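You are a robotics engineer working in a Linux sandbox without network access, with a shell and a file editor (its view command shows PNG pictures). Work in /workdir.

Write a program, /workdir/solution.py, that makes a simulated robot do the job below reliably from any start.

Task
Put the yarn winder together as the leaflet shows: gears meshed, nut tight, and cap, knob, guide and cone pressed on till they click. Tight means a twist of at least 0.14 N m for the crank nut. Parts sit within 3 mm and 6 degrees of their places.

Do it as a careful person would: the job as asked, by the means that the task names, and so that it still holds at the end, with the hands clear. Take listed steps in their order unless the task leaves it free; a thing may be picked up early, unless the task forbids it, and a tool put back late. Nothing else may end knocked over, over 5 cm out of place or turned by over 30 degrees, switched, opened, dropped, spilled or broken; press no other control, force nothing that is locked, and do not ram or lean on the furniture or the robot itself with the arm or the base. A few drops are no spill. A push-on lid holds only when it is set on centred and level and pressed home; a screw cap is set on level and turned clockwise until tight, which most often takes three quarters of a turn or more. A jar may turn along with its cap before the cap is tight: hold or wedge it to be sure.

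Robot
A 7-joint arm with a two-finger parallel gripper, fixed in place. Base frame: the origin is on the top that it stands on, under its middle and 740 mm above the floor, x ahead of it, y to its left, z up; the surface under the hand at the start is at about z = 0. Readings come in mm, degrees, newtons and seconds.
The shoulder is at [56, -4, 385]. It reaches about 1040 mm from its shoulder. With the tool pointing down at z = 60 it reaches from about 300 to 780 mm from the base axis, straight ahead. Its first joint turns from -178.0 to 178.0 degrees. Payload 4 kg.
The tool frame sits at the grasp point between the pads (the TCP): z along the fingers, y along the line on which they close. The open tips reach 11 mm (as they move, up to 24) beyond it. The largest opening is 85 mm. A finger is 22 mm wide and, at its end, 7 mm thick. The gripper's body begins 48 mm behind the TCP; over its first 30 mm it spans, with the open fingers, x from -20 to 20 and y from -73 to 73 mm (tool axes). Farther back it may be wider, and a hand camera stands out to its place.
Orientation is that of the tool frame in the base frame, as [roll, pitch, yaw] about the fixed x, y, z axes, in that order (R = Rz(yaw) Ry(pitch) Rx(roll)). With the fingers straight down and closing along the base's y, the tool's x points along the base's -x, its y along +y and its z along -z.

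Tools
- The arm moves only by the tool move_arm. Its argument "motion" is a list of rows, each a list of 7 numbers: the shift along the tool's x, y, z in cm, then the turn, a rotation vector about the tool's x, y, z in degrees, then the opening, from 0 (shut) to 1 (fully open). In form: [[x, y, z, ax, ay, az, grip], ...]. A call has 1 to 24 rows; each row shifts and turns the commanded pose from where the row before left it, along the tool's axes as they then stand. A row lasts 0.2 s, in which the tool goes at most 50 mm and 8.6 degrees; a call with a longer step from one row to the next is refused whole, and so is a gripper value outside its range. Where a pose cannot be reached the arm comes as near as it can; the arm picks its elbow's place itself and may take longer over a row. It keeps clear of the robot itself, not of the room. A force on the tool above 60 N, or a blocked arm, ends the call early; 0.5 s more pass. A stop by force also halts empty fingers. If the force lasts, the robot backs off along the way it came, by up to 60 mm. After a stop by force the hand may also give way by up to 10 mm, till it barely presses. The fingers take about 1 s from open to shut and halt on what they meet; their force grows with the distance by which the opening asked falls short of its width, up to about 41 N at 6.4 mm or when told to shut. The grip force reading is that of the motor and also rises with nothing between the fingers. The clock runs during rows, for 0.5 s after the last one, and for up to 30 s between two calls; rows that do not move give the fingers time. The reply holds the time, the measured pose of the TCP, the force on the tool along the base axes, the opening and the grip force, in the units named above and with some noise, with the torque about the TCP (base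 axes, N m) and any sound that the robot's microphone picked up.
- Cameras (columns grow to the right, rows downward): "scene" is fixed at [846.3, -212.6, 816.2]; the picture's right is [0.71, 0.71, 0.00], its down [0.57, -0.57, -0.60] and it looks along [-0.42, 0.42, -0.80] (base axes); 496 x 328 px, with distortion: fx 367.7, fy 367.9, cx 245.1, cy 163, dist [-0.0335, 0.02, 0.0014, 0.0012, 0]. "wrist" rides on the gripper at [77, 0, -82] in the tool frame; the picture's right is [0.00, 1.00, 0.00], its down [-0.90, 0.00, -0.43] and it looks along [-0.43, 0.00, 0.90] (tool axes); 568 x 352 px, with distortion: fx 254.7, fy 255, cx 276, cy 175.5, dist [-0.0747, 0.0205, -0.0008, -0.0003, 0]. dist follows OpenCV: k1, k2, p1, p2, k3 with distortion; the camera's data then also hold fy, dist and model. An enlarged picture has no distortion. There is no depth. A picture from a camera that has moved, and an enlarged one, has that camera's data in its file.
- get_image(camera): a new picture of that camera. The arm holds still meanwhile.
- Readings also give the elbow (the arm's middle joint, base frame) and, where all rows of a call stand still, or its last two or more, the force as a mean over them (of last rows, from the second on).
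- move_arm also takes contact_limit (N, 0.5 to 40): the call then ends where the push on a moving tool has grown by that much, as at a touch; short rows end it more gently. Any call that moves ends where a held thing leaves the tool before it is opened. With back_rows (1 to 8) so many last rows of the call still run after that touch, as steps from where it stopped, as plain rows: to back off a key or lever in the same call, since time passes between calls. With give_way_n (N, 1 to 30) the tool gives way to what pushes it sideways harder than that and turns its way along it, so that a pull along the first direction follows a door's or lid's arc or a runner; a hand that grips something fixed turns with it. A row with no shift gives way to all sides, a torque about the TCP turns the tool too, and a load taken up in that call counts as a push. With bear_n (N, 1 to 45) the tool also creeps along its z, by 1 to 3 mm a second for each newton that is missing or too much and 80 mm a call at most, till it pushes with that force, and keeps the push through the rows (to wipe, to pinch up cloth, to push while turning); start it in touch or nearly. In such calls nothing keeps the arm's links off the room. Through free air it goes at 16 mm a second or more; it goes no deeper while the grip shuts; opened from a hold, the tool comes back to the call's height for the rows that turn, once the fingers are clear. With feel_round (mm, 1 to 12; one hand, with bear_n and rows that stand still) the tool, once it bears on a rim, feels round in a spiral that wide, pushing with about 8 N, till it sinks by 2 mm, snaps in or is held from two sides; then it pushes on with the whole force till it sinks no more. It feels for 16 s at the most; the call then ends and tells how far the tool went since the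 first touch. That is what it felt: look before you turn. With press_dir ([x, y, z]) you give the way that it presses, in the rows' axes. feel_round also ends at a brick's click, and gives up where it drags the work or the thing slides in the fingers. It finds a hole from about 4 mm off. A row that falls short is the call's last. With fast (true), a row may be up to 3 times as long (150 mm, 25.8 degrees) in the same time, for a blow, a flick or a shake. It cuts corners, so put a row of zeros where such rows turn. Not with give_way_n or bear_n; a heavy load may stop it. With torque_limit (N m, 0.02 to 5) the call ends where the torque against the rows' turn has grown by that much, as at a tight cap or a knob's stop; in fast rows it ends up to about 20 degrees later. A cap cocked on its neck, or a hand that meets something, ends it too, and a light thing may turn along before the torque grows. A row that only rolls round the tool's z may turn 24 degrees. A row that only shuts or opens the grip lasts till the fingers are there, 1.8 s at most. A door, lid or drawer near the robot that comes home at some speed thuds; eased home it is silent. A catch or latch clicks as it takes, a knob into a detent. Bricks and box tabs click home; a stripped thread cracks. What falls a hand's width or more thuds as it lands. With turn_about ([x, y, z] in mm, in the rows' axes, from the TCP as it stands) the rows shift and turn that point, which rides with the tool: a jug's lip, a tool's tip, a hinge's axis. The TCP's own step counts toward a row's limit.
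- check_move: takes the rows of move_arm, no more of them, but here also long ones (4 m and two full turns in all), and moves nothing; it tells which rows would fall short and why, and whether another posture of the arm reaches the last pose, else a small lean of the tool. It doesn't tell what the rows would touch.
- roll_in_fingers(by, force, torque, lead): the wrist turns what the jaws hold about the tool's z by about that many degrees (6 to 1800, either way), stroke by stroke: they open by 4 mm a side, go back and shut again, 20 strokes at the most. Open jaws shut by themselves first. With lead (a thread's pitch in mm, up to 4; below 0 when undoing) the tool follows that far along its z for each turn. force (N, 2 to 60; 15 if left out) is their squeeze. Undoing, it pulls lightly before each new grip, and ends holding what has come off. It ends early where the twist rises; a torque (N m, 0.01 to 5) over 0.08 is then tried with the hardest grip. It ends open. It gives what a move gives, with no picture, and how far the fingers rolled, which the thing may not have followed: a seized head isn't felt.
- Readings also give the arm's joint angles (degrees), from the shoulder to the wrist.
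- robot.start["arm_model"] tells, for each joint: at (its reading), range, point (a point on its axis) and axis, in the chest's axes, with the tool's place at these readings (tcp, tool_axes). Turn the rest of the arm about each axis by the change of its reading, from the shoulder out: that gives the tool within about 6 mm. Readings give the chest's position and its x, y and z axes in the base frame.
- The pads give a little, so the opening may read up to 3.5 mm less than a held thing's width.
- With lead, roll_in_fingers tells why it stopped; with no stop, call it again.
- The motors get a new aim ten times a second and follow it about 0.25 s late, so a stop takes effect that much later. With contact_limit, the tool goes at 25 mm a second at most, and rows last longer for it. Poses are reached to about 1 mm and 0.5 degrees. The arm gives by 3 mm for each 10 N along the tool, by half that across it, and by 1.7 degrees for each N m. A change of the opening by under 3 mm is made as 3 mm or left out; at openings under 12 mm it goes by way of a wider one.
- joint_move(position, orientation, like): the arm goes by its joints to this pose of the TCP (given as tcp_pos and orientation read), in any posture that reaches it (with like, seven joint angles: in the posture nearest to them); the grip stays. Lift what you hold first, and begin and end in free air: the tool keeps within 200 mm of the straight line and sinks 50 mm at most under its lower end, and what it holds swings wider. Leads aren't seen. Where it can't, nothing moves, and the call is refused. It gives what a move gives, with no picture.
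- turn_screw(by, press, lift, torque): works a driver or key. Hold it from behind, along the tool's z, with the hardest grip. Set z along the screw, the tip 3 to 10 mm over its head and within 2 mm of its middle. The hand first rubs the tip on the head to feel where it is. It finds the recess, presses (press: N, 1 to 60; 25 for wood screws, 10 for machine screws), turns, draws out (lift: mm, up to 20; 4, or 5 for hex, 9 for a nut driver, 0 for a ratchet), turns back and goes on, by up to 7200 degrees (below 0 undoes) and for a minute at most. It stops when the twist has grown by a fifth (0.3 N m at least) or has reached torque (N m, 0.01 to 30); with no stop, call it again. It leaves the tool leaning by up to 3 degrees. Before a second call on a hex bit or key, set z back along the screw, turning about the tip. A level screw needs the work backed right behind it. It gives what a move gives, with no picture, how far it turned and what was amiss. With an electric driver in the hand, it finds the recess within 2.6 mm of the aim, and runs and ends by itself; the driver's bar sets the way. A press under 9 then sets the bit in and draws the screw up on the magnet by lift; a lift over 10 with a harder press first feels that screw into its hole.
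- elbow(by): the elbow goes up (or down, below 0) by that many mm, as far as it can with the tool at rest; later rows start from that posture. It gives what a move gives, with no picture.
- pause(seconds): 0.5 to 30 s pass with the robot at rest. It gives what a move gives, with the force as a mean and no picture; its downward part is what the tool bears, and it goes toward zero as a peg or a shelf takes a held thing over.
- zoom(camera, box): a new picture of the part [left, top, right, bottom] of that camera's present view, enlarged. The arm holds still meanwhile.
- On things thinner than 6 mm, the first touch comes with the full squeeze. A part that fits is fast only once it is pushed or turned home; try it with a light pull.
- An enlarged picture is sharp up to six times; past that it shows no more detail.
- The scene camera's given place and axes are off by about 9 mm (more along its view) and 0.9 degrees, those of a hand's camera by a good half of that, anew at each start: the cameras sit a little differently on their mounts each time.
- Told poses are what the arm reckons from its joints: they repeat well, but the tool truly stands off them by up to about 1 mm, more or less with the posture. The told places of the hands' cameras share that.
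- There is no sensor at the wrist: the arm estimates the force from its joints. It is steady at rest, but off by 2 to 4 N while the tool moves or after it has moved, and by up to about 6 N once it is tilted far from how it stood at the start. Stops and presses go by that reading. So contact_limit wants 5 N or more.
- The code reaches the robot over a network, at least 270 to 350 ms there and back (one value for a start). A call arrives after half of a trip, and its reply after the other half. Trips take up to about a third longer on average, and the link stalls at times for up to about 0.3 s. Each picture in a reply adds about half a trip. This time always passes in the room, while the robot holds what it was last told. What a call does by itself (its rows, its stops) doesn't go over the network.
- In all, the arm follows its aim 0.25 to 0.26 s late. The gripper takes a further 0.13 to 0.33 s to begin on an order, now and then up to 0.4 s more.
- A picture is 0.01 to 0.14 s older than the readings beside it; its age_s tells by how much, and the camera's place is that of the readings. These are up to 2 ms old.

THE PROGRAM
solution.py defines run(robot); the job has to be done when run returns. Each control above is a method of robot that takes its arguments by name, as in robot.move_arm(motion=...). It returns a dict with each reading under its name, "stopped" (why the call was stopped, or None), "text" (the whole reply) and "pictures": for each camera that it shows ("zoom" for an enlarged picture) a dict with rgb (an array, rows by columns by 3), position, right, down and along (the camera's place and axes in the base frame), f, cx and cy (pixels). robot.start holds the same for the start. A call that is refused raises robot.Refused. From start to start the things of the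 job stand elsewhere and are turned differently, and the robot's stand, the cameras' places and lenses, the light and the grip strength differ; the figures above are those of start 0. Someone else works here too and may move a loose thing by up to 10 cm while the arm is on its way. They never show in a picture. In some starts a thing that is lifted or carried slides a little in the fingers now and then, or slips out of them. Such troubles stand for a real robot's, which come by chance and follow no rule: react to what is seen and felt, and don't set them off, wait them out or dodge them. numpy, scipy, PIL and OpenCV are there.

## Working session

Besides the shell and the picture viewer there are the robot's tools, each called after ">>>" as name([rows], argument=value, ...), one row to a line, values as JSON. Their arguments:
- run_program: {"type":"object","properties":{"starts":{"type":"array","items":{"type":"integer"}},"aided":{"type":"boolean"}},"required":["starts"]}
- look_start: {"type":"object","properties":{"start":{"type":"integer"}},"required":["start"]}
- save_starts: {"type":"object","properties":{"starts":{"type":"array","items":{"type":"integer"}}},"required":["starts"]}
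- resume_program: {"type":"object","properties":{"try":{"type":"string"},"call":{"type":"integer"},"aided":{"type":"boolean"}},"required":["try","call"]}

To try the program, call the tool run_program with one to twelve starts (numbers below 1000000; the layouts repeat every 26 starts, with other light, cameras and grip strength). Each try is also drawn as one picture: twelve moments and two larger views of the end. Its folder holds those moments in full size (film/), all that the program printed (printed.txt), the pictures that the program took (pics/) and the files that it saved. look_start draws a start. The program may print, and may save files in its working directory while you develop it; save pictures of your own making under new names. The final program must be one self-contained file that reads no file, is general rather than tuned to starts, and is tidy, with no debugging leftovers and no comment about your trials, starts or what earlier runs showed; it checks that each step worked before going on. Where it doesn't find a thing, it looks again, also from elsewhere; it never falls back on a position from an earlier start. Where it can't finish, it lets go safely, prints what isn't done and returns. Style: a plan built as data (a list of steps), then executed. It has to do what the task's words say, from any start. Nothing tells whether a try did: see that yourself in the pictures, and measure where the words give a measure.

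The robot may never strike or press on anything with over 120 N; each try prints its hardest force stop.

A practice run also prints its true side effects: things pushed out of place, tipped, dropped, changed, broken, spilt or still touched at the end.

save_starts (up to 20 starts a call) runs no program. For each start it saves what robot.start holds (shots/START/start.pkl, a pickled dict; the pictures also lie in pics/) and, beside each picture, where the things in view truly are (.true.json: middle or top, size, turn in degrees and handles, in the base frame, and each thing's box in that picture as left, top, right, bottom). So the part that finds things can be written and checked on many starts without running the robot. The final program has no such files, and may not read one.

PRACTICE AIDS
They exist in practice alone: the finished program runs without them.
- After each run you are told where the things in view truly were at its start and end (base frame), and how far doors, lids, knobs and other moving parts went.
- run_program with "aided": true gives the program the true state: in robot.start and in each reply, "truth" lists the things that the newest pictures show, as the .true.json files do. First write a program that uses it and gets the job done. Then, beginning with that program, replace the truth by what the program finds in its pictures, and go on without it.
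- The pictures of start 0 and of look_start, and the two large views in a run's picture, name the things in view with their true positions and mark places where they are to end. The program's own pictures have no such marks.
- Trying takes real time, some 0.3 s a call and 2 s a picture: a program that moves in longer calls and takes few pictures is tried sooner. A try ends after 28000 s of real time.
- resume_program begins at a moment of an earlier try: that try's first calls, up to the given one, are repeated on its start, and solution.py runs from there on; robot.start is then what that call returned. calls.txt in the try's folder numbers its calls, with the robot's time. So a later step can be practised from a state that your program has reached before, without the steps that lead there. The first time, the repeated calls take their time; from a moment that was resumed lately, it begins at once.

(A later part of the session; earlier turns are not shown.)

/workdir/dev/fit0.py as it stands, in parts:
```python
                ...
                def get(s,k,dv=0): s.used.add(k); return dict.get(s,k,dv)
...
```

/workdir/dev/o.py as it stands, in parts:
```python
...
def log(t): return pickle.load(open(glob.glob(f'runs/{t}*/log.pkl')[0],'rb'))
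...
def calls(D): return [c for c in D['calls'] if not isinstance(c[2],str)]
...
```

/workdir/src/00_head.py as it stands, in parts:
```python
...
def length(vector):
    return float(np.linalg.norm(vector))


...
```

View /workdir/runs/022_start7/film.png

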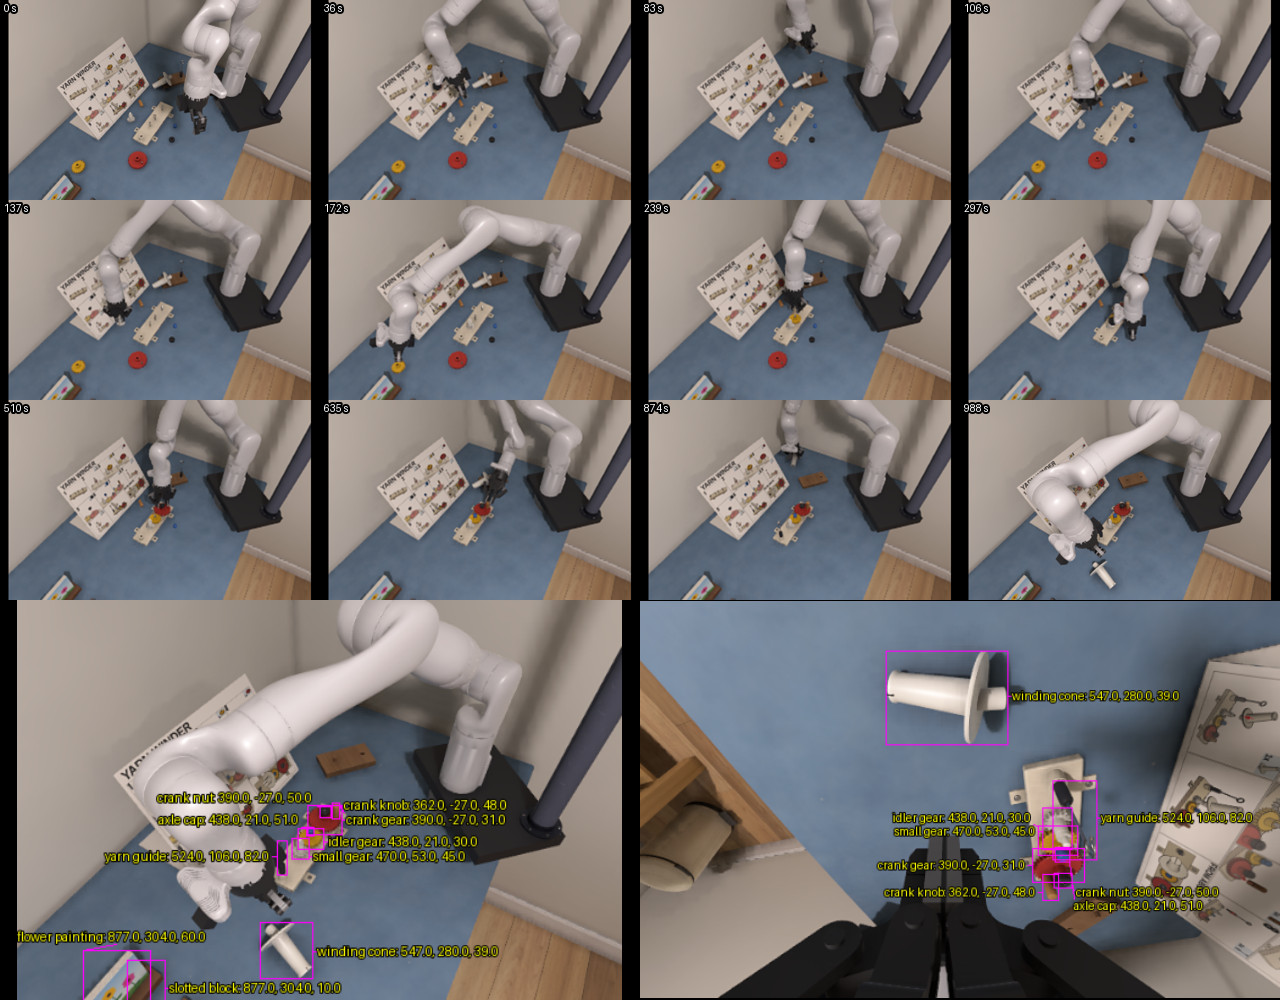

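```bash
cd /workdir && cat > /tmp/q.py <<'EOF'
exec(open('dev/o.py').read())
np.set_printoptions(precision=0)
R=[]
for r in sorted(glob.glob('runs/02[012]_*')):
    D=log(r[5:]); C=[(i+1,c) for i,c in enumerate(calls(D)) if 'joint angles' in c[2]]
    for (n0,a),(n,b) in zip(C[2:],C[3:]):
        ja,jb=np.array(a[2]['joint angles']),np.array(b[2]['joint angles'])
        if b[0]!='joint_move':
            d=np.array(b[2]['tcp_pos'])-a[2]['tcp_pos']
            R.append((ja,jb,length(d)))
            if abs(jb[2]-ja[2])>14: print(r[5:],n,b[0][:4],len(b[1].get('motion',[])),ja,'->',jb,'d',d,'el',np.array(b[2]['elbow']), 'dt %.1f'%(b[2]['time_s']-a[2]['time_s']))
pickle.dump(R,open('out/drift.pkl','wb'))
EOF
python3 /tmp/q.py | cut -c1-190
```

```text
020_start2 159 roll 0 [29. 61. -1. 70.  2. 49. 89.] -> [ 40.  62.  22.  69. -23.  53. -75.] d [ 0. -0. -2.] el [351. 234. 578.] dt 66.4
020_start2 160 roll 0 [ 40.  62.  22.  69. -23.  53. -75.] -> [  46.   66.   38.   69.  -40.   58. -164.] d [-0.  0. -2.] el [331. 274. 554.] dt 64.4
020_start2 161 roll 0 [  46.   66.   38.   69.  -40.   58. -164.] -> [ 30.  62.   3.  67.  -3.  52. -33.] d [ 1. -0. -1.] el [384. 183. 582.] dt 54.4
020_start2 203 move 18 [ 19.  79.  -1.  27. -34.  81. -76.] -> [  8.  80. -16.  32. -26.  85.  22.] d [-14. -75.  -7.] el [472.  49. 457.] dt 4.9
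020_start2 204 move 18 [  8.  80. -16.  32. -26.  85.  22.] -> [ -5.  83. -34.  38. -15.  86. 117.] d [-17. -66.   7.] el [475. -45. 439.] dt 4.4
020_start2 249 move 5 [  78.   40.    1.  126.   78.   45. -158.] -> [  66.   55.  -16.  124.   94.   57. -175.] d [  0.  -0. -80.] el [206. 311. 628.] dt 2.8
020_start2 251 move 2 [  66.   55.  -16.  124.   94.   57. -175.] -> [  44.   68.  -45.  125.  103.   85. -175.] d [  9.  -1. -10.] el [344. 266. 544.] dt 2.5
020_start3 136 roll 0 [32. 57.  0. 80. -0. 44. 89.] -> [ 44.  59.  22.  80. -26.  48. -74.] d [ 2. -1. -1.] el [325. 244. 602.] dt 66.1
020_start3 137 roll 0 [ 44.  59.  22.  80. -26.  48. -74.] -> [  52.   63.   40.   80.  -44.   54. -162.] d [-0. -0. -2.] el [297. 291. 575.] dt 65.2
020_start3 138 roll 0 [  52.   63.   40.   80.  -44.   54. -162.] -> [ 34.  57.   4.  79.  -4.  44. -36.] d [-1.  0. -2.] el [358. 193. 612.] dt 54.6
021_start4 173 roll 0 [26. 66. -2. 56.  3. 58. 92.] -> [ 35.  67.  19.  56. -19.  60. -77.] d [ 0. -0. -3.] el [383. 216. 546.] dt 65.8
021_start4 175 roll 0 [  40.   70.   33.   56.  -34.   63. -159.] -> [ 28.  67.   2.  54.  -0.  60. -25.] d [-0. -0. -0.] el [405. 179. 547.] dt 54.6
021_start4 239 move 9 [ 29.  54.  -6. 116. -77.  23. -24.] -> [ 41.  26.  10. 113. -46.  47. -64.] d [  1.  -0. 199.] el [206. 120. 761.] dt 2.9
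021_start5 153 roll 0 [27. 55.  1. 86. -1. 40. 94.] -> [ 39.  56.  22.  87. -28.  42. -65.] d [-1.  1. -1.] el [337. 214. 619.] dt 65.5
021_start5 154 roll 0 [ 39.  56.  22.  87. -28.  42. -65.] -> [  49.   61.   42.   88.  -49.   51. -160.] d [-1. -0. -0.] el [306. 275. 586.] dt 65.8
021_start5 155 roll 0 [  49.   61.   42.   88.  -49.   51. -160.] -> [ 26.  55.   0.  87.  -2.  38. -21.] d [ 0. -0. -1.] el [371. 146. 628.] dt 53.6
021_start5 171 move 5 [  5.  49.   1. 125.  60. -14. -20.] -> [-20.  43. -33. 124.  65.  12. -22.] d [ 0.  1. 75.] el [ 324. -101.  697.] dt 2.0
021_start5 178 move 3 [ 18.  46.  -2. 108. -40.  25. 108.] -> [ -5.  54. -22. 111. -47.  18. 127.] d [  1.  -4. -13.] el [397. -34. 634.] dt 2.0
021_start5 205 move 12 [  38.   24.    0.  133.   79.   65. -155.] -> [  81.   96.   52.  127.    7.   -2. -126.] d [  -1.   -0. -280.] el [130. 412. 338.] dt 7.0
021_start5 253 move 7 [  65.   22.   -2.  138.   82.   34. -143.] -> [  39.   57.  -38.  140.  112.   69. -175.] d [   0.   -0. -126.] el [337. 218. 615.] dt 2.5
021_start5 264 move 6 [  36.   68.  -57.  142.  105.   89. -176.] -> [  28.   51.  -71.  140.   89.   84. -161.] d [-1.  0. 95.] el [351. 144. 652.] dt 2.9
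022_start0 172 roll 0 [30. 51.  1. 96. -1. 34. 91.] -> [ 44.  53.  24.  95. -29.  40. -66.] d [-0. -0. -1.] el [306. 232. 635.] dt 66.7
022_start0 173 roll 0 [ 44.  53.  24.  95. -29.  40. -66.] -> [  55.   58.   43.   96.  -51.   49. -159.] d [ 1.  0. -1.] el [273. 291. 601.] dt 65.4
022_start0 174 roll 0 [  55.   58.   43.   96.  -51.   49. -159.] -> [ 31.  51.   2.  95.  -3.  35. -26.] d [ 0. -0. -0.] el [346. 164. 647.] dt 54.0
022_start0 215 move 7 [ 11.  51.   1. 112. -69.   9. -84.] -> [  29.   36.   27.  111.  -49.   32. -109.] d [ -0.   0. 130.] el [280. 115. 725.] dt 2.5
022_start0 248 move 9 [ -7.  19.  -2. 141. -72.  57. 157.] -> [-48.  89. -58. 140. -44. -17. 156.] d [   0.    0. -197.] el [ 337. -316.  394.] dt 3.9
022_start0 259 move 9 [-52.  82. -48. 139. -32.  -4. 151.] -> [-60.  37. -63. 139. -44.  33. 132.] d [ -0.   0. 200.] el [ 175. -220.  725.] dt 3.0
022_start0 274 move 24 [  34.   37.    5.   80.  -16.   56. -122.] -> [ -1.  50. -34.  84.  -6.  70.  -6.] d [-101.  -66.  -47.] el [382. -13. 655.] dt 6.2
022_start0 275 move 23 [ -1.  50. -34.  84.  -6.  70.  -6.] -> [-28.  81. -76.  88.   9.  75.  92.] d [-48. -19.  48.] el [ 420. -207.  456.] dt 5.5
022_start10 140 roll 0 [34. 53. -1. 90.  3. 38. 83.] -> [ 48.  54.  23.  90. -28.  41. -73.] d [ 1. -1.  0.] el [295. 251. 628.] dt 67.1
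022_start10 141 roll 0 [ 48.  54.  23.  90. -28.  41. -73.] -> [  59.   60.   43.   91.  -50.   50. -166.] d [-1.  0. -1.] el [256. 309. 593.] dt 64.9
022_start10 142 roll 0 [  59.   60.   43.   91.  -50.   50. -166.] -> [ 37.  53.   5.  90.  -5.  38. -36.] d [0. 0. 0.] el [331. 199. 637.] dt 53.5
022_start13 183 roll 0 [-18.  56.   1.  82.  -1.  42.  93.] -> [ -3.  58.  27.  84. -32.  45. -64.] d [-0. -2. -3.] el [417. -25. 606.] dt 66.1
022_start13 184 roll 0 [ -3.  58.  27.  84. -32.  45. -64.] -> [   7.   64.   47.   83.  -52.   55. -162.] d [ 0.  0. -3.] el [439.  40. 562.] dt 64.0
022_start13 185 roll 0 [   7.   64.   47.   83.  -52.   55. -162.] -> [-14.  56.   6.  84.  -5.  39. -12.] d [ 0. -0. -2.] el [397. -92. 619.] dt 53.1
022_start2 145 roll 0 [-13.  49.  -0. 101.   2.  30.  86.] -> [  6.  52.  29. 101. -36.  38. -62.] d [-0. -0. -1.] el [394.  28. 639.] dt 65.4
022_start2 146 roll 0 [  6.  52.  29. 101. -36.  38. -62.] -> [  18.   60.   50.  102.  -59.   49. -164.] d [ 0. -1. -3.] el [411. 104. 592.] dt 65.6
022_start2 147 roll 0 [  18.   60.   50.  102.  -59.   49. -164.] -> [ -8.  50.   6. 100.  -8.  32. -14.] d [-1.  1. -1.] el [378. -53. 655.] dt 53.0
022_start2 264 move 12 [-24.  51.   1. 104.  30.  12. 117.] -> [-36.  25. -16.  88.  18.  54. 134.] d [ -0.   0. 280.] el [ 202. -108.  766.] dt 3.5
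022_start21 160 roll 0 [ -3.  42.   1. 128.   2.  11.  92.] -> [ 10.  43.  19. 129. -51.  15. -36.] d [-0. -0. -2.] el [347.  44. 690.] dt 67.5
022_start21 161 roll 0 [ 10.  43.  19. 129. -51.  15. -36.] -> [  26.   50.   43.  130.  -76.   32. -152.] d [ 0.  0. -2.] el [356. 134. 652.] dt 66.0
022_start21 162 roll 0 [  26.   50.   43.  130.  -76.   32. -152.] -> [  6.  44.  15. 128. -44.  14. -39.] d [ 0. -0. -1.] el [350.  26. 689.] dt 52.9
022_start23 145 roll 0 [-13.  49.  -0. 101.   2.  30.  86.] -> [  6.  52.  29. 101. -36.  38. -62.] d [-0. -0. -1.] el [394.  28. 639.] dt 65.4
022_start23 146 roll 0 [  6.  52.  29. 101. -36.  38. -62.] -> [  18.   60.   50.  102.  -59.   49. -164.] d [ 0. -1. -3.] el [411. 104. 592.] dt 65.6
022_start23 147 roll 0 [  18.   60.   50.  102.  -59.   49. -164.] -> [ -8.  50.   6. 100.  -8.  32. -14.] d [-1.  1. -1.] el [378. -53. 655.] dt 53.0
022_start23 264 move 12 [-24.  51.   1. 104.  30.  12. 117.] -> [-36.  25. -16.  88.  18.  54. 134.] d [ -0.   0. 280.] el [ 202. -108.  766.] dt 3.5
022_start25 164 roll 0 [34. 53. -0. 90.  2. 37. 84.] -> [ 49.  55.  24.  90. -28.  41. -72.] d [ 0. -0. -2.] el [291. 257. 625.] dt 65.5
022_start25 165 roll 0 [ 49.  55.  24.  90. -28.  41. -72.] -> [  59.   60.   44.   91.  -50.   50. -167.] d [-0.  0. -2.] el [255. 312. 589.] dt 65.1
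022_start25 166 roll 0 [  59.   60.   44.   91.  -50.   50. -167.] -> [ 36.  54.   2.  89.  -1.  38. -27.] d [ 0. -0.  0.] el [338. 193. 635.] dt 53.6
022_start25 289 move 7 [  92.   37.   -2.  135.   81.   56. -170.] -> [ 135.   81.   57.  134.   67.   -6. -174.] d [   0.    0. -125.] el [-228.  301.  447.] dt 3.0
022_start3 146 roll 0 [32. 56.  2. 81. -1. 42. 89.] -> [ 44.  58.  23.  81. -26.  46. -73.] d [ 0.  0. -2.] el [320. 247. 605.] dt 65.7
022_start3 147 roll 0 [ 44.  58.  23.  81. -26.  46. -73.] -> [  52.   62.   39.   81.  -44.   53. -161.] d [ 0.  0. -1.] el [295. 291. 578.] dt 63.9
022_start3 148 roll 0 [  52.   62.   39.   81.  -44.   53. -161.] -> [ 34.  57.   4.  80.  -5.  43. -36.] d [ 1. -0. -0.] el [356. 191. 615.] dt 54.1
022_start4 172 roll 0 [26. 66. -2. 56.  2. 58. 92.] -> [ 35.  68.  19.  54. -19.  61. -77.] d [ 0. -1. -1.] el [384. 217. 543.] dt 65.6
022_start4 174 roll 0 [  39.   70.   33.   55.  -34.   64. -160.] -> [ 28.  68.   3.  53.  -2.  60. -30.] d [ 1.  0. -0.] el [406. 177. 546.] dt 54.7
022_start4 274 move 12 [ 37.  32.  -2. 116. -85.  60. 144.] -> [  57.   76.   24.  111. -112.   87.  175.] d [  -1.    0. -275.] el [287. 339. 488.] dt 3.4
022_start4 317 move 12 [ 28.  87.  -6.  32.  75.  23. -82.] -> [ 24.  66. -27.  27.  60.  45. -46.] d [  0.   0. 300.] el [413. 153. 555.] dt 3.4
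022_start4 321 move 12 [  63.   15.   -3.  122.   79.   50. -125.] -> [  44.   66.  -28.  127.  120.   81. -175.] d [   0.    0. -280.] el [339. 264. 557.] dt 3.3
022_start4 333 move 9 [  41.   78.  -43.  129.  119.  102. -175.] -> [  30.   48.  -64.  131.   97.   94. -153.] d [ -0.   0. 199.] el [329. 146. 674.] dt 3.0
022_start7 180 roll 0 [ -5.  42.  -0. 129.   3.  10.  92.] -> [ 10.  43.  20. 129. -51.  16. -36.] d [ 0.  0. -2.] el [347.  46. 689.] dt 66.0
022_start7 181 roll 0 [ 10.  43.  20. 129. -51.  16. -36.] -> [  26.   50.   43.  130.  -75.   33. -152.] d [ 0. -0. -2.] el [357. 134. 652.] dt 65.0
022_start7 182 roll 0 [  26.   50.   43.  130.  -75.   33. -152.] -> [  5.  43.  13. 129. -42.  13. -38.] d [-0.  0. -1.] el [348.  21. 691.] dt 51.9
022_start7 268 move 7 [ 25.  88.   3. 135.  82.  55. 135.] -> [-23.  83. -42. 143.  82. 115. 139.] d [ 25. -35. 103.] el [ 441. -170.  437.] dt 5.0
022_start7 293 move 12 [  49.   21.   -2.  125.   82.   63. -141.] -> [  16.   83.  -44.  123.  117.  111. -175.] d [  -0.   -0. -280.] el [462. 110. 441.] dt 3.9
022_start7 363 move 14 [-47.  50.   6. 111.  53.   8.  64.] -> [-72.  13. -27. 108.  24.  49.  99.] d [-40.  62. 280.] el [ 83. -89. 795.] dt 4.1
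022_start7 368 move 12 [-37.  11.  -1. 135. -84.  66. 142.] -> [-90.  46. -92. 133. -56.  10. 116.] d [ 8. 12. -3.] el [  48. -297.  683.] dt 6.0
022_start8 197 roll 0 [38. 50.  0. 99.  1. 31. 97.] -> [ 51.  52.  21.  99. -28.  36. -60.] d [ 1. -0. -2.] el [274. 253. 644.] dt 66.3
022_start8 198 roll 0 [ 51.  52.  21.  99. -28.  36. -60.] -> [  64.   58.   43.  100.  -52.   46. -161.] d [-0.  0. -2.] el [222. 320. 606.] dt 66.2
022_start8 199 roll 0 [  64.   58.   43.  100.  -52.   46. -161.] -> [ 38.  51.   1.  98.   0.  32. -24.] d [-1. -0. -1.] el [318. 198. 652.] dt 53.7
022_start8 299 move 7 [ 102.   37.   -1.  134.   71.   57. -170.] -> [ 134.   70.   42.  132.   63.   13. -174.] d [   1.   -0. -126.] el [-213.  289.  523.] dt 2.4
```

```bash
cd /workdir && wc -l src/*.py && cat src/00_head.py src/10_shapes.py src/20_arm.py
```

```text
  100 src/00_head.py
  242 src/10_shapes.py
  134 src/20_arm.py
  268 src/30_vision.py
  377 src/40_world.py
  227 src/50_plan.py
  180 src/60_hand.py
  290 src/70_job.py
 1818 total
"""Puts the yarn winder together as its leaflet shows.

The hand camera surveys the table and is calibrated on the winder's base. Each part is then found
by its colour, measured by fitting its outline, taken with a grasp that is planned clear of
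everything else, and fitted by feel. Lengths are in mm, angles in degrees and forces in N; a pose
is a 4 x 4 matrix in the robot's base frame.
"""
import contextlib
import functools
import itertools
import math
from dataclasses import dataclass, field, replace

import cv2
import numpy as np
from scipy import fft, ndimage, optimize
from scipy.spatial.transform import Rotation

UP = np.array([0.0, 0.0, 1.0])


class Setback(Exception):
    """Something did not go as planned; the step may be tried again."""


# ------------------------------------------------------------------------------------- geometry

def frame(place=(0, 0, 0), axes=None):
    pose = np.eye(4)
    pose[:3, 3] = place
    if axes is not None:
        pose[:3, :3] = axes
    return pose


def turn(*vector):
    """The rotation matrix of a rotation vector given in degrees."""
    return cv2.Rodrigues(np.radians(np.array(vector, float)))[0]


def turn_of(axes):
    return np.degrees(Rotation.from_matrix(axes).as_rotvec())


def spun(pose, angle):
    """The pose turned about its own z."""
    return pose @ frame(axes=turn(0, 0, angle))


def shifted(pose, shift):
    return frame(pose[:3, 3] + shift, pose[:3, :3])


def inverse(pose):
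    return frame(-pose[:3, 3] @ pose[:3, :3], pose[:3, :3].T)


def carry(pose, points):
    return np.asarray(points, float) @ pose[:3, :3].T + pose[:3, 3]


def unit(vectors):
    return vectors / (np.linalg.norm(vectors, axis=-1, keepdims=True) + 1e-12)


def length(vector):
    return float(np.linalg.norm(vector))


def angle_between(a, b):
    return math.degrees(math.acos(np.clip(unit(a) @ unit(b), -1, 1)))


def heading(vector):
    return math.degrees(math.atan2(vector[1], vector[0]))


def wrapped(angle):
    return (angle + 180) % 360 - 180


def pointing(yaw, tilt):
    """Axes whose z leans by `tilt` from the vertical towards the heading `yaw`."""
    return turn(0, 0, yaw) @ turn(0, tilt, 0)


def circle(count):
    angles = np.arange(count) * 2 * np.pi / count
    return np.c_[np.cos(angles), np.sin(angles), np.zeros(count)]


def line(start, end, step=30.0, swing=8.0):
    """Poses from `start` (left out) straight to `end`, at most `step` mm and `swing` deg apart."""
    shift = end[:3, 3] - start[:3, 3]
    twist = turn_of(start[:3, :3].T @ end[:3, :3])
    count = max(1, math.ceil(max(length(shift) / step, length(twist) / swing)))
    return [frame(start[:3, 3] + shift * t, start[:3, :3] @ turn(*twist * t))
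            for t in np.arange(1, count + 1) / count]


# --------------------------------------------------------------------------------------- shapes

class Solid:
    """A box, or a cylinder about its z: what clearances and lines of sight are reckoned with."""

    def __init__(self, pose, half, is_round=False):
        self.pose, self.half, self.is_round = pose, np.array(half, float), is_round
        self.back = inverse(pose)
        rim = circle(16) if is_round else np.array([[1, 1, 0], [-1, 1, 0], [-1, -1, 0], [1, -1, 0]])
        self.corners = carry(pose, np.vstack([rim - UP, rim + UP]) * self.half)

    def moved(self, pose):
        return Solid(pose @ self.pose, self.half, self.is_round)

    def distance(self, points):
        local = np.abs(carry(self.back, points))
        if self.is_round:
            over = np.stack([np.hypot(local[..., 0], local[..., 1]) - self.half[0],
                             local[..., 2] - self.half[2]], -1)
        else:
            over = local - self.half
        return np.linalg.norm(np.maximum(over, 0), axis=-1) + np.minimum(over.max(-1), 0)

    def hides(self, points, eye):
        """Whether the solid stands between each point and the eye."""
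        origin = carry(self.back, eye)
        rays = carry(self.back, points) - origin + 1e-9
        ends = np.stack([(-self.half - origin) / rays, (self.half - origin) / rays])
        enter, leave = ends.min(0).max(-1), ends.max(0).min(-1)
        if self.is_round:
            a, b = (rays[:, :2] ** 2).sum(1), rays[:, :2] @ origin[:2]
            root = np.sqrt(np.maximum(b * b - a * (origin[:2] @ origin[:2] - self.half[0] ** 2), 0))
            enter, leave = np.maximum(enter, (-b - root) / a), np.minimum(leave, (root - b) / a)
        return np.maximum(enter, 0) < np.minimum(leave, 1 - 1.5 / np.linalg.norm(rays, axis=1))

    def surface(self, step):
        spans = [np.linspace(-h, h, math.ceil(2 * h / step) + 1) for h in self.half]
        if self.is_round:
            radius, top = self.half[0], self.half[2]
            rings = [(radius, z) for z in spans[2]]
            rings += [(r, z) for r in np.arange(radius - step, 0, -step) for z in (-top, top)]
            local = np.vstack([circle(math.ceil(6.3 * r / step) + 2) * r + UP * z for r, z in rings])
        else:
            local = np.stack(np.meshgrid(*spans), -1).reshape(-1, 3)
            local = local[(np.abs(local) > self.half - 1e-6).any(1)]
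        return carry(self.pose, local)


def box(xs, ys, zs, pose=frame()):
    spans = np.array([xs, ys, zs], float)
    return Solid(pose @ frame(spans.mean(1)), np.abs(spans[:, 1] - spans[:, 0]) / 2)


def drum(radius, low, high, pose=frame()):
    return Solid(pose @ frame(UP * (low + high) / 2), (radius, radius, (high - low) / 2), True)


class Lathe:
    """A turned form. Its profile lists (radius, height): outwards, up the side, and inwards."""

    def __init__(self, profile, pose=frame(), lowest_edge=-1.0):
        self.profile, self.pose, self.back = np.array(profile, float), pose, inverse(pose)
        self.steps = np.diff(self.profile, axis=0)
        normals = unit(self.steps[:, ::-1] * (1, -1))
        points, tangents, sides, marks = [], [], [], []
        for i, (radius, z) in enumerate(self.profile[1:-1]):
            if z >= lowest_edge:
                rim = circle(int(np.clip(3.2 * radius, 14, 64)))
                points.append(rim * radius + UP * z)
                tangents.append(np.cross(UP, rim))
                sides.append(np.stack([rim * n[0] + UP * n[1] for n in normals[i:i + 2]], 1))
                marks.append(np.full(len(rim), normals[i] @ normals[i + 1] < 0.8))
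        self.rims = [np.concatenate(part) for part in (points, tangents, sides, marks)]
        self.walls = np.array([(*(start + step * t), step[0] / step[1])
                               for start, step in zip(self.profile, self.steps)
                               if step[1] > 1.4 and start[1] >= lowest_edge
                               for t in (np.arange(0.5, step[1] / 2.2) * 2.2 / step[1])]).reshape(-1, 3)

    def edges(self, eye):
        """Points, tangents and outward normals (zero at a crease) of the edges that face the eye."""
        eye = carry(self.back, eye)
        points, tangents, outward = facing_edges(*self.rims, eye)
        radius, z, slope = self.walls.T
        cosine = (radius + slope * (eye[2] - z)) / (math.hypot(eye[0], eye[1]) + 1e-9)
        seen = np.abs(cosine) < 1
        for side in (-1, 1):
            angle = math.atan2(eye[1], eye[0]) + side * np.arccos(cosine[seen])
            out = np.c_[np.cos(angle), np.sin(angle), 0 * angle]
            points = np.vstack([points, out * radius[seen, None] + UP * z[seen, None]])
            tangents = np.vstack([tangents, out * slope[seen, None] + UP])
            outward = np.vstack([outward, out])
        axes = self.pose[:3, :3].T
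        return carry(self.pose, points), tangents @ axes, outward @ axes

    def contains(self, points):
        local = carry(self.back, points)
        radius, z = np.hypot(local[..., 0], local[..., 1]), local[..., 2]
        inside = np.zeros(z.shape, bool)
        for (r0, z0), (dr, dz) in zip(self.profile, self.steps):
            if dz:
                inside ^= ((z0 > z) != (z0 + dz > z)) & (radius + 0.15 * np.sign(dz) < r0 + (z - z0) * dr / dz)
        return inside


class Slab:
    """A box whose straight edges are fitted, apart from those that lie on the table."""

    def __init__(self, solid, step=6.0):
        self.solid = solid
        rows = []
        for along, a, b in ((0, 1, 2), (1, 0, 2), (2, 0, 1)):
            for side_a, side_b in itertools.product((-1, 1), (1,) if along < 2 else (-1, 1)):
                normals = np.eye(3)[[a, b]] * [[side_a], [side_b]]
                for t in np.arange(step / 2 - solid.half[along], solid.half[along] - 2, step):
                    rows.append((normals.sum(0) * solid.half + np.eye(3)[along] * t, np.eye(3)[along], normals))
        points, tangents, sides = map(np.array, zip(*rows))
        axes = solid.pose[:3, :3].T
        self.rims = carry(solid.pose, points), tangents @ axes, sides @ axes, np.zeros(len(rows), bool)

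    def edges(self, eye):
        return facing_edges(*self.rims, eye)

    def contains(self, points):
        return self.solid.distance(points) < -0.2


def facing_edges(points, tangents, sides, creased, eye):
    facing = np.einsum('nsk,nk->ns', sides, eye - points) > 0
    outline = facing[:, 0] != facing[:, 1]
    seen = outline | (facing[:, 0] & creased)
    return points[seen], tangents[seen], (unit(sides.sum(1)) * outline[:, None])[seen]


class Shape:
    """A rigid thing: exact `forms` for fitting its edges, and `solids` for its bulk."""

    def __init__(self, forms, solids, step=3.0):
        self.forms, self.solids = forms, solids
        self.bulk = sorted((solid for solid in solids if solid.half[:2].min() > 4.8), key=lambda solid: -solid.half.prod())
        self.cloud = np.vstack([solid.surface(step) for solid in solids])
        self.middle = (self.cloud.min(0) + self.cloud.max(0)) / 2
        self.radius = np.linalg.norm(self.cloud - self.middle, axis=1).max()

    def edges(self, eye):
        """The edges that the shape does not hide itself: points, tangents, outward normals."""
        points, tangents, outward = map(np.vstack, zip(*(form.edges(eye) for form in self.forms)))
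        reach = np.cumsum(np.linspace(0.8, 3.0, 40))
        rays = points[:, None] + unit(eye - points)[:, None] * reach[reach < 2 * self.radius, None]
        seen = ~np.any([form.contains(rays).any(1) for form in self.forms], axis=0)
        return points[seen], tangents[seen], outward[seen]


def rounded_top(radius, top, rounding):
    return [(radius - rounding * (1 - math.cos(a)), top - rounding * (1 - math.sin(a)))
            for a in np.radians([0, 30, 60, 90])] + [(0, top)]


def bore_mouth(radius, depth):
    return [(0, depth), (radius, depth), (radius, 1.1), (radius + 1.1, 0)]


def pin(radius, low, top):
    return [(radius, low), (radius, top - 1.1), (radius - 1.1, top), (0, top)]


def wheel(root, hub, *extras):
    profile = [(5.15, 0), (root, 0), (root, 10), (hub, 10), (hub, 24), (6.2, 24), (5.15, 22.9), (5.15, 0)]
    return Shape([Lathe(profile, lowest_edge=8)], [drum(root + 4.6, 0, 10), drum(hub, 10, 24), *extras])


def at_x(x):
    return frame((x, 0, 0))


# The base's frame lies on the table under the idler's axle; its x points to the crank's axle.
SOCKET, SPINDLE, AXLE, CRANK = at_x(-120.4), at_x(-45.4), at_x(0), at_x(67.8)
WASHER = [(0, 16), (10, 16), (10, 18)]
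PLATE = box((-136, 115.5), (-36.2, 36.2), (0, 15.6))
TABS = [box((x - 12, x + 12), (side * 36, side * 59.5), (0, 3)) for x in (-84.5, 70) for side in (-1, 1)]
BASE_SHAPE = Shape(
    [Lathe(WASHER + pin(4, 18, 50), SPINDLE), Lathe(WASHER + pin(5, 18, 52.5), AXLE),
     Lathe(WASHER + [(5, 18), (5, 42)] + pin(2.95, 42, 56), CRANK),
     Lathe([(0, 16), (10.9, 16), (10.9, 36), (6.2, 36), (4.7, 34.5), (4.7, 18), (0, 18)], SOCKET), Slab(PLATE)],
    [PLATE, *TABS, drum(4, 16, 50, SPINDLE), drum(5, 16, 52.5, AXLE), drum(5, 16, 42, CRANK),
     drum(3, 42, 56, CRANK), drum(11, 16, 36, SOCKET)], step=4)

LANDMARKS = np.vstack([PLATE.corners[4:], [(-120.4, 0, 36), (-45.4, 0, 50), (0, 0, 52.5), (67.8, 0, 56)]])

BLOCK_BODY = box((-75, 75), (-40, 40), (0, 20))
BLOCK_HOLES = [frame((x, 0, 4)) for x in (-49.5, 49.5)]
BLOCK_SHAPE = Shape([Slab(BLOCK_BODY)], [BLOCK_BODY, drum(5, 20, 33, at_x(-35)), drum(5, 20, 33, at_x(35))], step=4)

# The leaflet's frame lies under the middle of its lower edge; it leans back towards +y.
LEAFLET_SHAPE = Shape([], [box((-212, 212), (0, 297), (-3, 0), frame(axes=turn(63.5, 0, 0))),
                           box((-212, 212), (0, 195), (0, 3)), box((-212, 212), (135, 195), (0, 265))], step=6)

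CRANK_PIN = frame((28, 0, 10))
BARREL = frame((0, 0, 24), turn(0, 22, 0))
EYELET = np.array([(8.8 * math.sin(a), 0.9 * a, 119.9 - 8.8 * math.cos(a)) for a in np.linspace(0, 8, 40)])

SMALL_GEAR_SHAPE = Shape(
    [Lathe([(0, 0), (14.9, 0), (14.9, 10), (9.5, 10), (9.5, 40)] + pin(5, 40, 54), lowest_edge=8)],
    [drum(19.5, 0, 10), drum(9.5, 10, 40), drum(5, 40, 54)])
IDLER_SHAPE = wheel(24.9, 9.5)
CRANK_GEAR_SHAPE = wheel(37.2, 10.8, drum(3.5, 0, 16, CRANK_PIN))
PIN_SHAPE = Shape([Lathe([(0, 0)] + pin(3.35, 0, 16))], [drum(3.4, 0, 16)])
NUT_SHAPE = Shape([Lathe([(3.2, 0), (12.8, 0), (12.8, 14.5), (3.2, 14.5), (3.2, 0)])], [drum(13, 0, 15)])
CAP_SHAPE = Shape([Lathe(bore_mouth(5, 10) + [(9, 0)] + rounded_top(9, 15, 2.8))], [drum(9, 0, 15)])
KNOB_SHAPE = Shape([Lathe(bore_mouth(3.7, 15) + [(8.45, 0)] + rounded_top(8.45, 40, 3.8))], [drum(8.5, 0, 40)])
GUIDE_SHAPE = Shape(
    [Lathe([(0, 0), (3.4, 0), (4.5, 1.1), (4.5, 16), (8, 16), (8, 49), (3.5, 55), (1.7, 55), (1.7, 109), (0, 109)])],
    [drum(4.5, 0, 16), drum(8, 16, 53), drum(1.8, 53, 109), box((-11, 11), (-1, 8), (109, 131))])
CONE_SHAPE = Shape(
    [Lathe([(0, 0), (41.8, 0), (41.8, 4.1), (17.8, 4.1), (14.6, 83), (16, 84), (16, 88), (14, 90), (0, 90)], BARREL),
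     Lathe(bore_mouth(5.2, 13) + [(10.45, 0), (10.45, 28), (0, 28)])],
    [drum(42, 0, 4, BARREL), drum(17.3, 4, 44, BARREL), drum(15.8, 44, 90, BARREL), drum(10.5, 0, 24)])

STAND = Shape([], [box((-110, 130), (-170, 190), (0, 102)), drum(55, 0, 440, at_x(60)),
                   drum(30, 0, 900, frame((-70, 160, 0)))], step=6)


def fingertip(gap):
    """How far the fingertips reach beyond the TCP at this opening."""
    return 11 + 0.95 * (math.sqrt(57.1 ** 2 - (gap / 2 - 5) ** 2) - 43)


def fingers(gap):
    """The fingers at this opening, in the tool's frame; the first four solids are their tips."""
    half, tip = gap / 2, fingertip(gap)
    link = frame((0, half + 25, tip - 51), turn(-140 - 1.1 * half, 0, 0))
    finger = [box((-11, 11), (half, half + 7.5), (tip - 38, tip)),
              box((-11, 11), (half, half + 12.5), (tip - 42, tip - 6)),
              box((-19, 19), (half + 2, half + 16), (-70, tip - 39)),
              box((-14, 14), (half + 2, half + 30), (tip - 60, tip - 42)),
              box((-14, 14), (-8, 8), (-6, 55), link)]
    both = [solid.moved(spun(frame(), angle)) for solid in finger for angle in (0, 180)]
    return both + [box((-20, 20), (-62, 62), (-95, -60))]


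WRIST = [drum(40, -110, -64), drum(47, -345, -100), box((-68, -35), (-22, 22), (-135, -75)),
         box((-17, 17), (-25, 25), (-38, 2), frame((77, 0, -82), turn(0, -25.5, 0))),
         box((30, 80), (-15, 15), (-135, -98)), box((30, 85), (-50, 50), (-195, -135))]


# ------------------------------------------------------------------------------------------ arm

SHOULDER = np.array([60.0, 0.0, 384.8])
UPPER_ARM, FOREARM, HAND = 420.7, 314.3, 309.5
JOINT_RANGES = np.array([(-120, 120), (0, 115), (-90, 90), (14, 143), (-175, 175), (-113, 113), (-170, 170)])
DOWN = np.diag([1.0, -1.0, -1.0])
WIDEST = 85.0
GIVE = np.array([0.15, 0.15, 0.3])


def joints_for(poses):
    """Joint angles that put the tool at each pose with the elbow up and the third joint at zero."""
    poses = np.reshape(poses, (-1, 4, 4))
    wrist = poses[:, :3, 3] - HAND * poses[:, :3, 2] - SHOULDER
    bend = np.arccos(np.clip(((wrist ** 2).sum(1) - UPPER_ARM ** 2 - FOREARM ** 2)
                             / (2 * UPPER_ARM * FOREARM), -1, 1))
    swing = np.arctan2(wrist[:, 1], wrist[:, 0])
    lean = (np.arctan2(np.hypot(wrist[:, 0], wrist[:, 1]), wrist[:, 2])
            - np.arctan2(FOREARM * np.sin(bend), UPPER_ARM + FOREARM * np.cos(bend)))
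    forearm = Rotation.from_euler('ZY', np.c_[swing, lean + bend])
    along = forearm.apply(poses[:, :3, 2], inverse=True)
    roll = np.arctan(-along[:, 1] / (along[:, 0] + 1e-9)) * (np.abs(along[:, 1]) > 0.02)
    pitch = np.arctan2(along[:, 0] * np.cos(roll) - along[:, 1] * np.sin(roll), along[:, 2])
    across = (forearm * Rotation.from_euler('ZY', np.c_[-roll, pitch])).apply(poses[:, :3, 0], inverse=True)
    return np.degrees(np.c_[swing, lean, 0 * lean, bend, roll, pitch, np.arctan2(across[:, 1], -across[:, 0])])


def poses_at(joints):
    """The tool's pose for each row of joint angles."""
    swing, lean, twist, bend, roll, pitch, spin = np.radians(np.reshape(joints, (-1, 7))).T
    upper = Rotation.from_euler('ZYZ', np.c_[swing, lean, -twist])
    forearm = upper * Rotation.from_euler('YZ', np.c_[bend, -roll])
    poses = np.tile(np.eye(4), (len(swing), 1, 1))
    poses[:, :3, :3] = (forearm * Rotation.from_euler('YZ', np.c_[pitch, np.pi - spin])).as_matrix()
    poses[:, :3, 3] = SHOULDER + upper.apply(UP * UPPER_ARM) + forearm.apply(UP * FOREARM) + HAND * poses[:, :3, 2]
    return poses


def leeway(joints):
    """For each row of joint angles, how far it stays from the limits; below 0 is out of reach."""
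    return np.minimum(joints - JOINT_RANGES[:, 0], JOINT_RANGES[:, 1] - joints).min(-1)


class Arm:
    """The robot's controls in terms of poses. `pose` is where the tool is, `aim` where it is told to be."""

    def __init__(self, robot):
        self.robot = robot
        self.clicks = 0
        self.note(robot.start)
        self.aim, self.opening = self.pose, min(self.gap, WIDEST)

    def note(self, reply):
        self.pose = frame(reply['tcp_pos'], Rotation.from_euler('xyz', reply['orientation'], degrees=True).as_matrix())
        self.gap, self.joints = reply['finger_gap'], np.array(reply['joint angles'])
        self.force, self.text = np.array(reply['force']), reply['text']
        self.clicks += sum(row.startswith('heard') and ('snap' in row or 'click' in row)
                           for row in self.text.splitlines())

    def call(self, control, **arguments):
        try:
            reply = getattr(self.robot, control)(**arguments)
        except self.robot.Refused as refusal:
            raise Setback(f'{control} was refused: {refusal}') from None
        if 'tcp_pos' in reply:
            self.note(reply)
        return reply

    def give(self, force):
        """How far the tool gives way to the force."""
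        axes = self.pose[:3, :3]
        return axes @ (GIVE * (force @ axes))

    def follow(self, poses, rest=1, **options):
        """Moves through the poses and rests for some rows. Tells whether something stopped it."""
        poses = np.array([*poses, *[[self.aim, *poses][-1]] * rest])
        for some in np.array_split(poses, math.ceil(len(poses) / 24)):
            steps = [inverse(before) @ after for before, after in zip([self.aim, *some], some)]
            rows = [np.r_[step[:3, 3] / 10, turn_of(step[:3, :3]), self.opening / WIDEST].tolist() for step in steps]
            stopped = self.call('move_arm', motion=rows, **options)['stopped']
            fell_short = 'out of reach' in self.text
            if stopped or fell_short:
                self.aim = self.pose
                if fell_short:
                    self.swing(self.pose, self.joints)
                return True
            self.aim = some[-1]
        return False

    def go(self, *poses):
        """Goes straight to each of the poses in turn. Tells whether something stopped it."""
        return self.follow([between for a, b in zip([self.aim, *poses], poses) for between in line(a, b)])

    def slide(self, shift, step=30.0, rest=1):
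        """Shifts the aim by at most `step` mm a row. Tells whether something stopped it."""
        return self.follow(line(self.aim, shifted(self.aim, shift), step), rest)

    def feel(self, pose, force, step=2.5):
        """Goes slowly towards the pose. Tells whether it ended at a touch."""
        start = self.aim
        touched = self.follow(line(start, pose, step, 3.0), rest=0, contact_limit=force)
        if touched:
            way = unit((pose - start)[:3, 3])
            self.aim = shifted(start, way * (way @ (self.pose - start)[:3, 3]))
        return touched

    def bear(self, force, idle):
        """Shifts the aim so that the hand presses straight down with the force; `idle` is the reading in free air."""
        self.slide(self.give(self.force - idle - UP * force), 1.5, rest=2)

    def creep(self, poses, force, idle, **options):
        """Moves through the poses while it creeps down to keep up the force."""
        stopped = self.follow(poses, rest=3, bear_n=force, press_dir=(-self.aim[2, :3]).tolist(), **options)
        self.aim = self.pose if stopped else shifted(self.pose, -self.give(self.force - idle))

    def screw(self, angle, twist, pitch):
        """Turns what stands between the fingers by up to the angle. Tells whether the twist was reached."""
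        self.call('roll_in_fingers', by=angle, force=30, torque=twist, lead=pitch)
        self.aim, self.opening = self.pose, self.gap
        return 'twist' in self.text

    def jaws(self, opening):
        self.opening = float(min(opening, WIDEST))
        self.follow([])

    def swing(self, pose, joints):
        """Goes by the joints to the pose, in this posture. Tells whether something stopped it."""
        angles = Rotation.from_matrix(pose[:3, :3]).as_euler('xyz', degrees=True)
        stopped = self.call('joint_move', position=pose[:3, 3].tolist(), orientation=angles.tolist(),
                            like=joints.tolist())['stopped']
        self.aim = self.pose if stopped else pose
        return bool(stopped)
```

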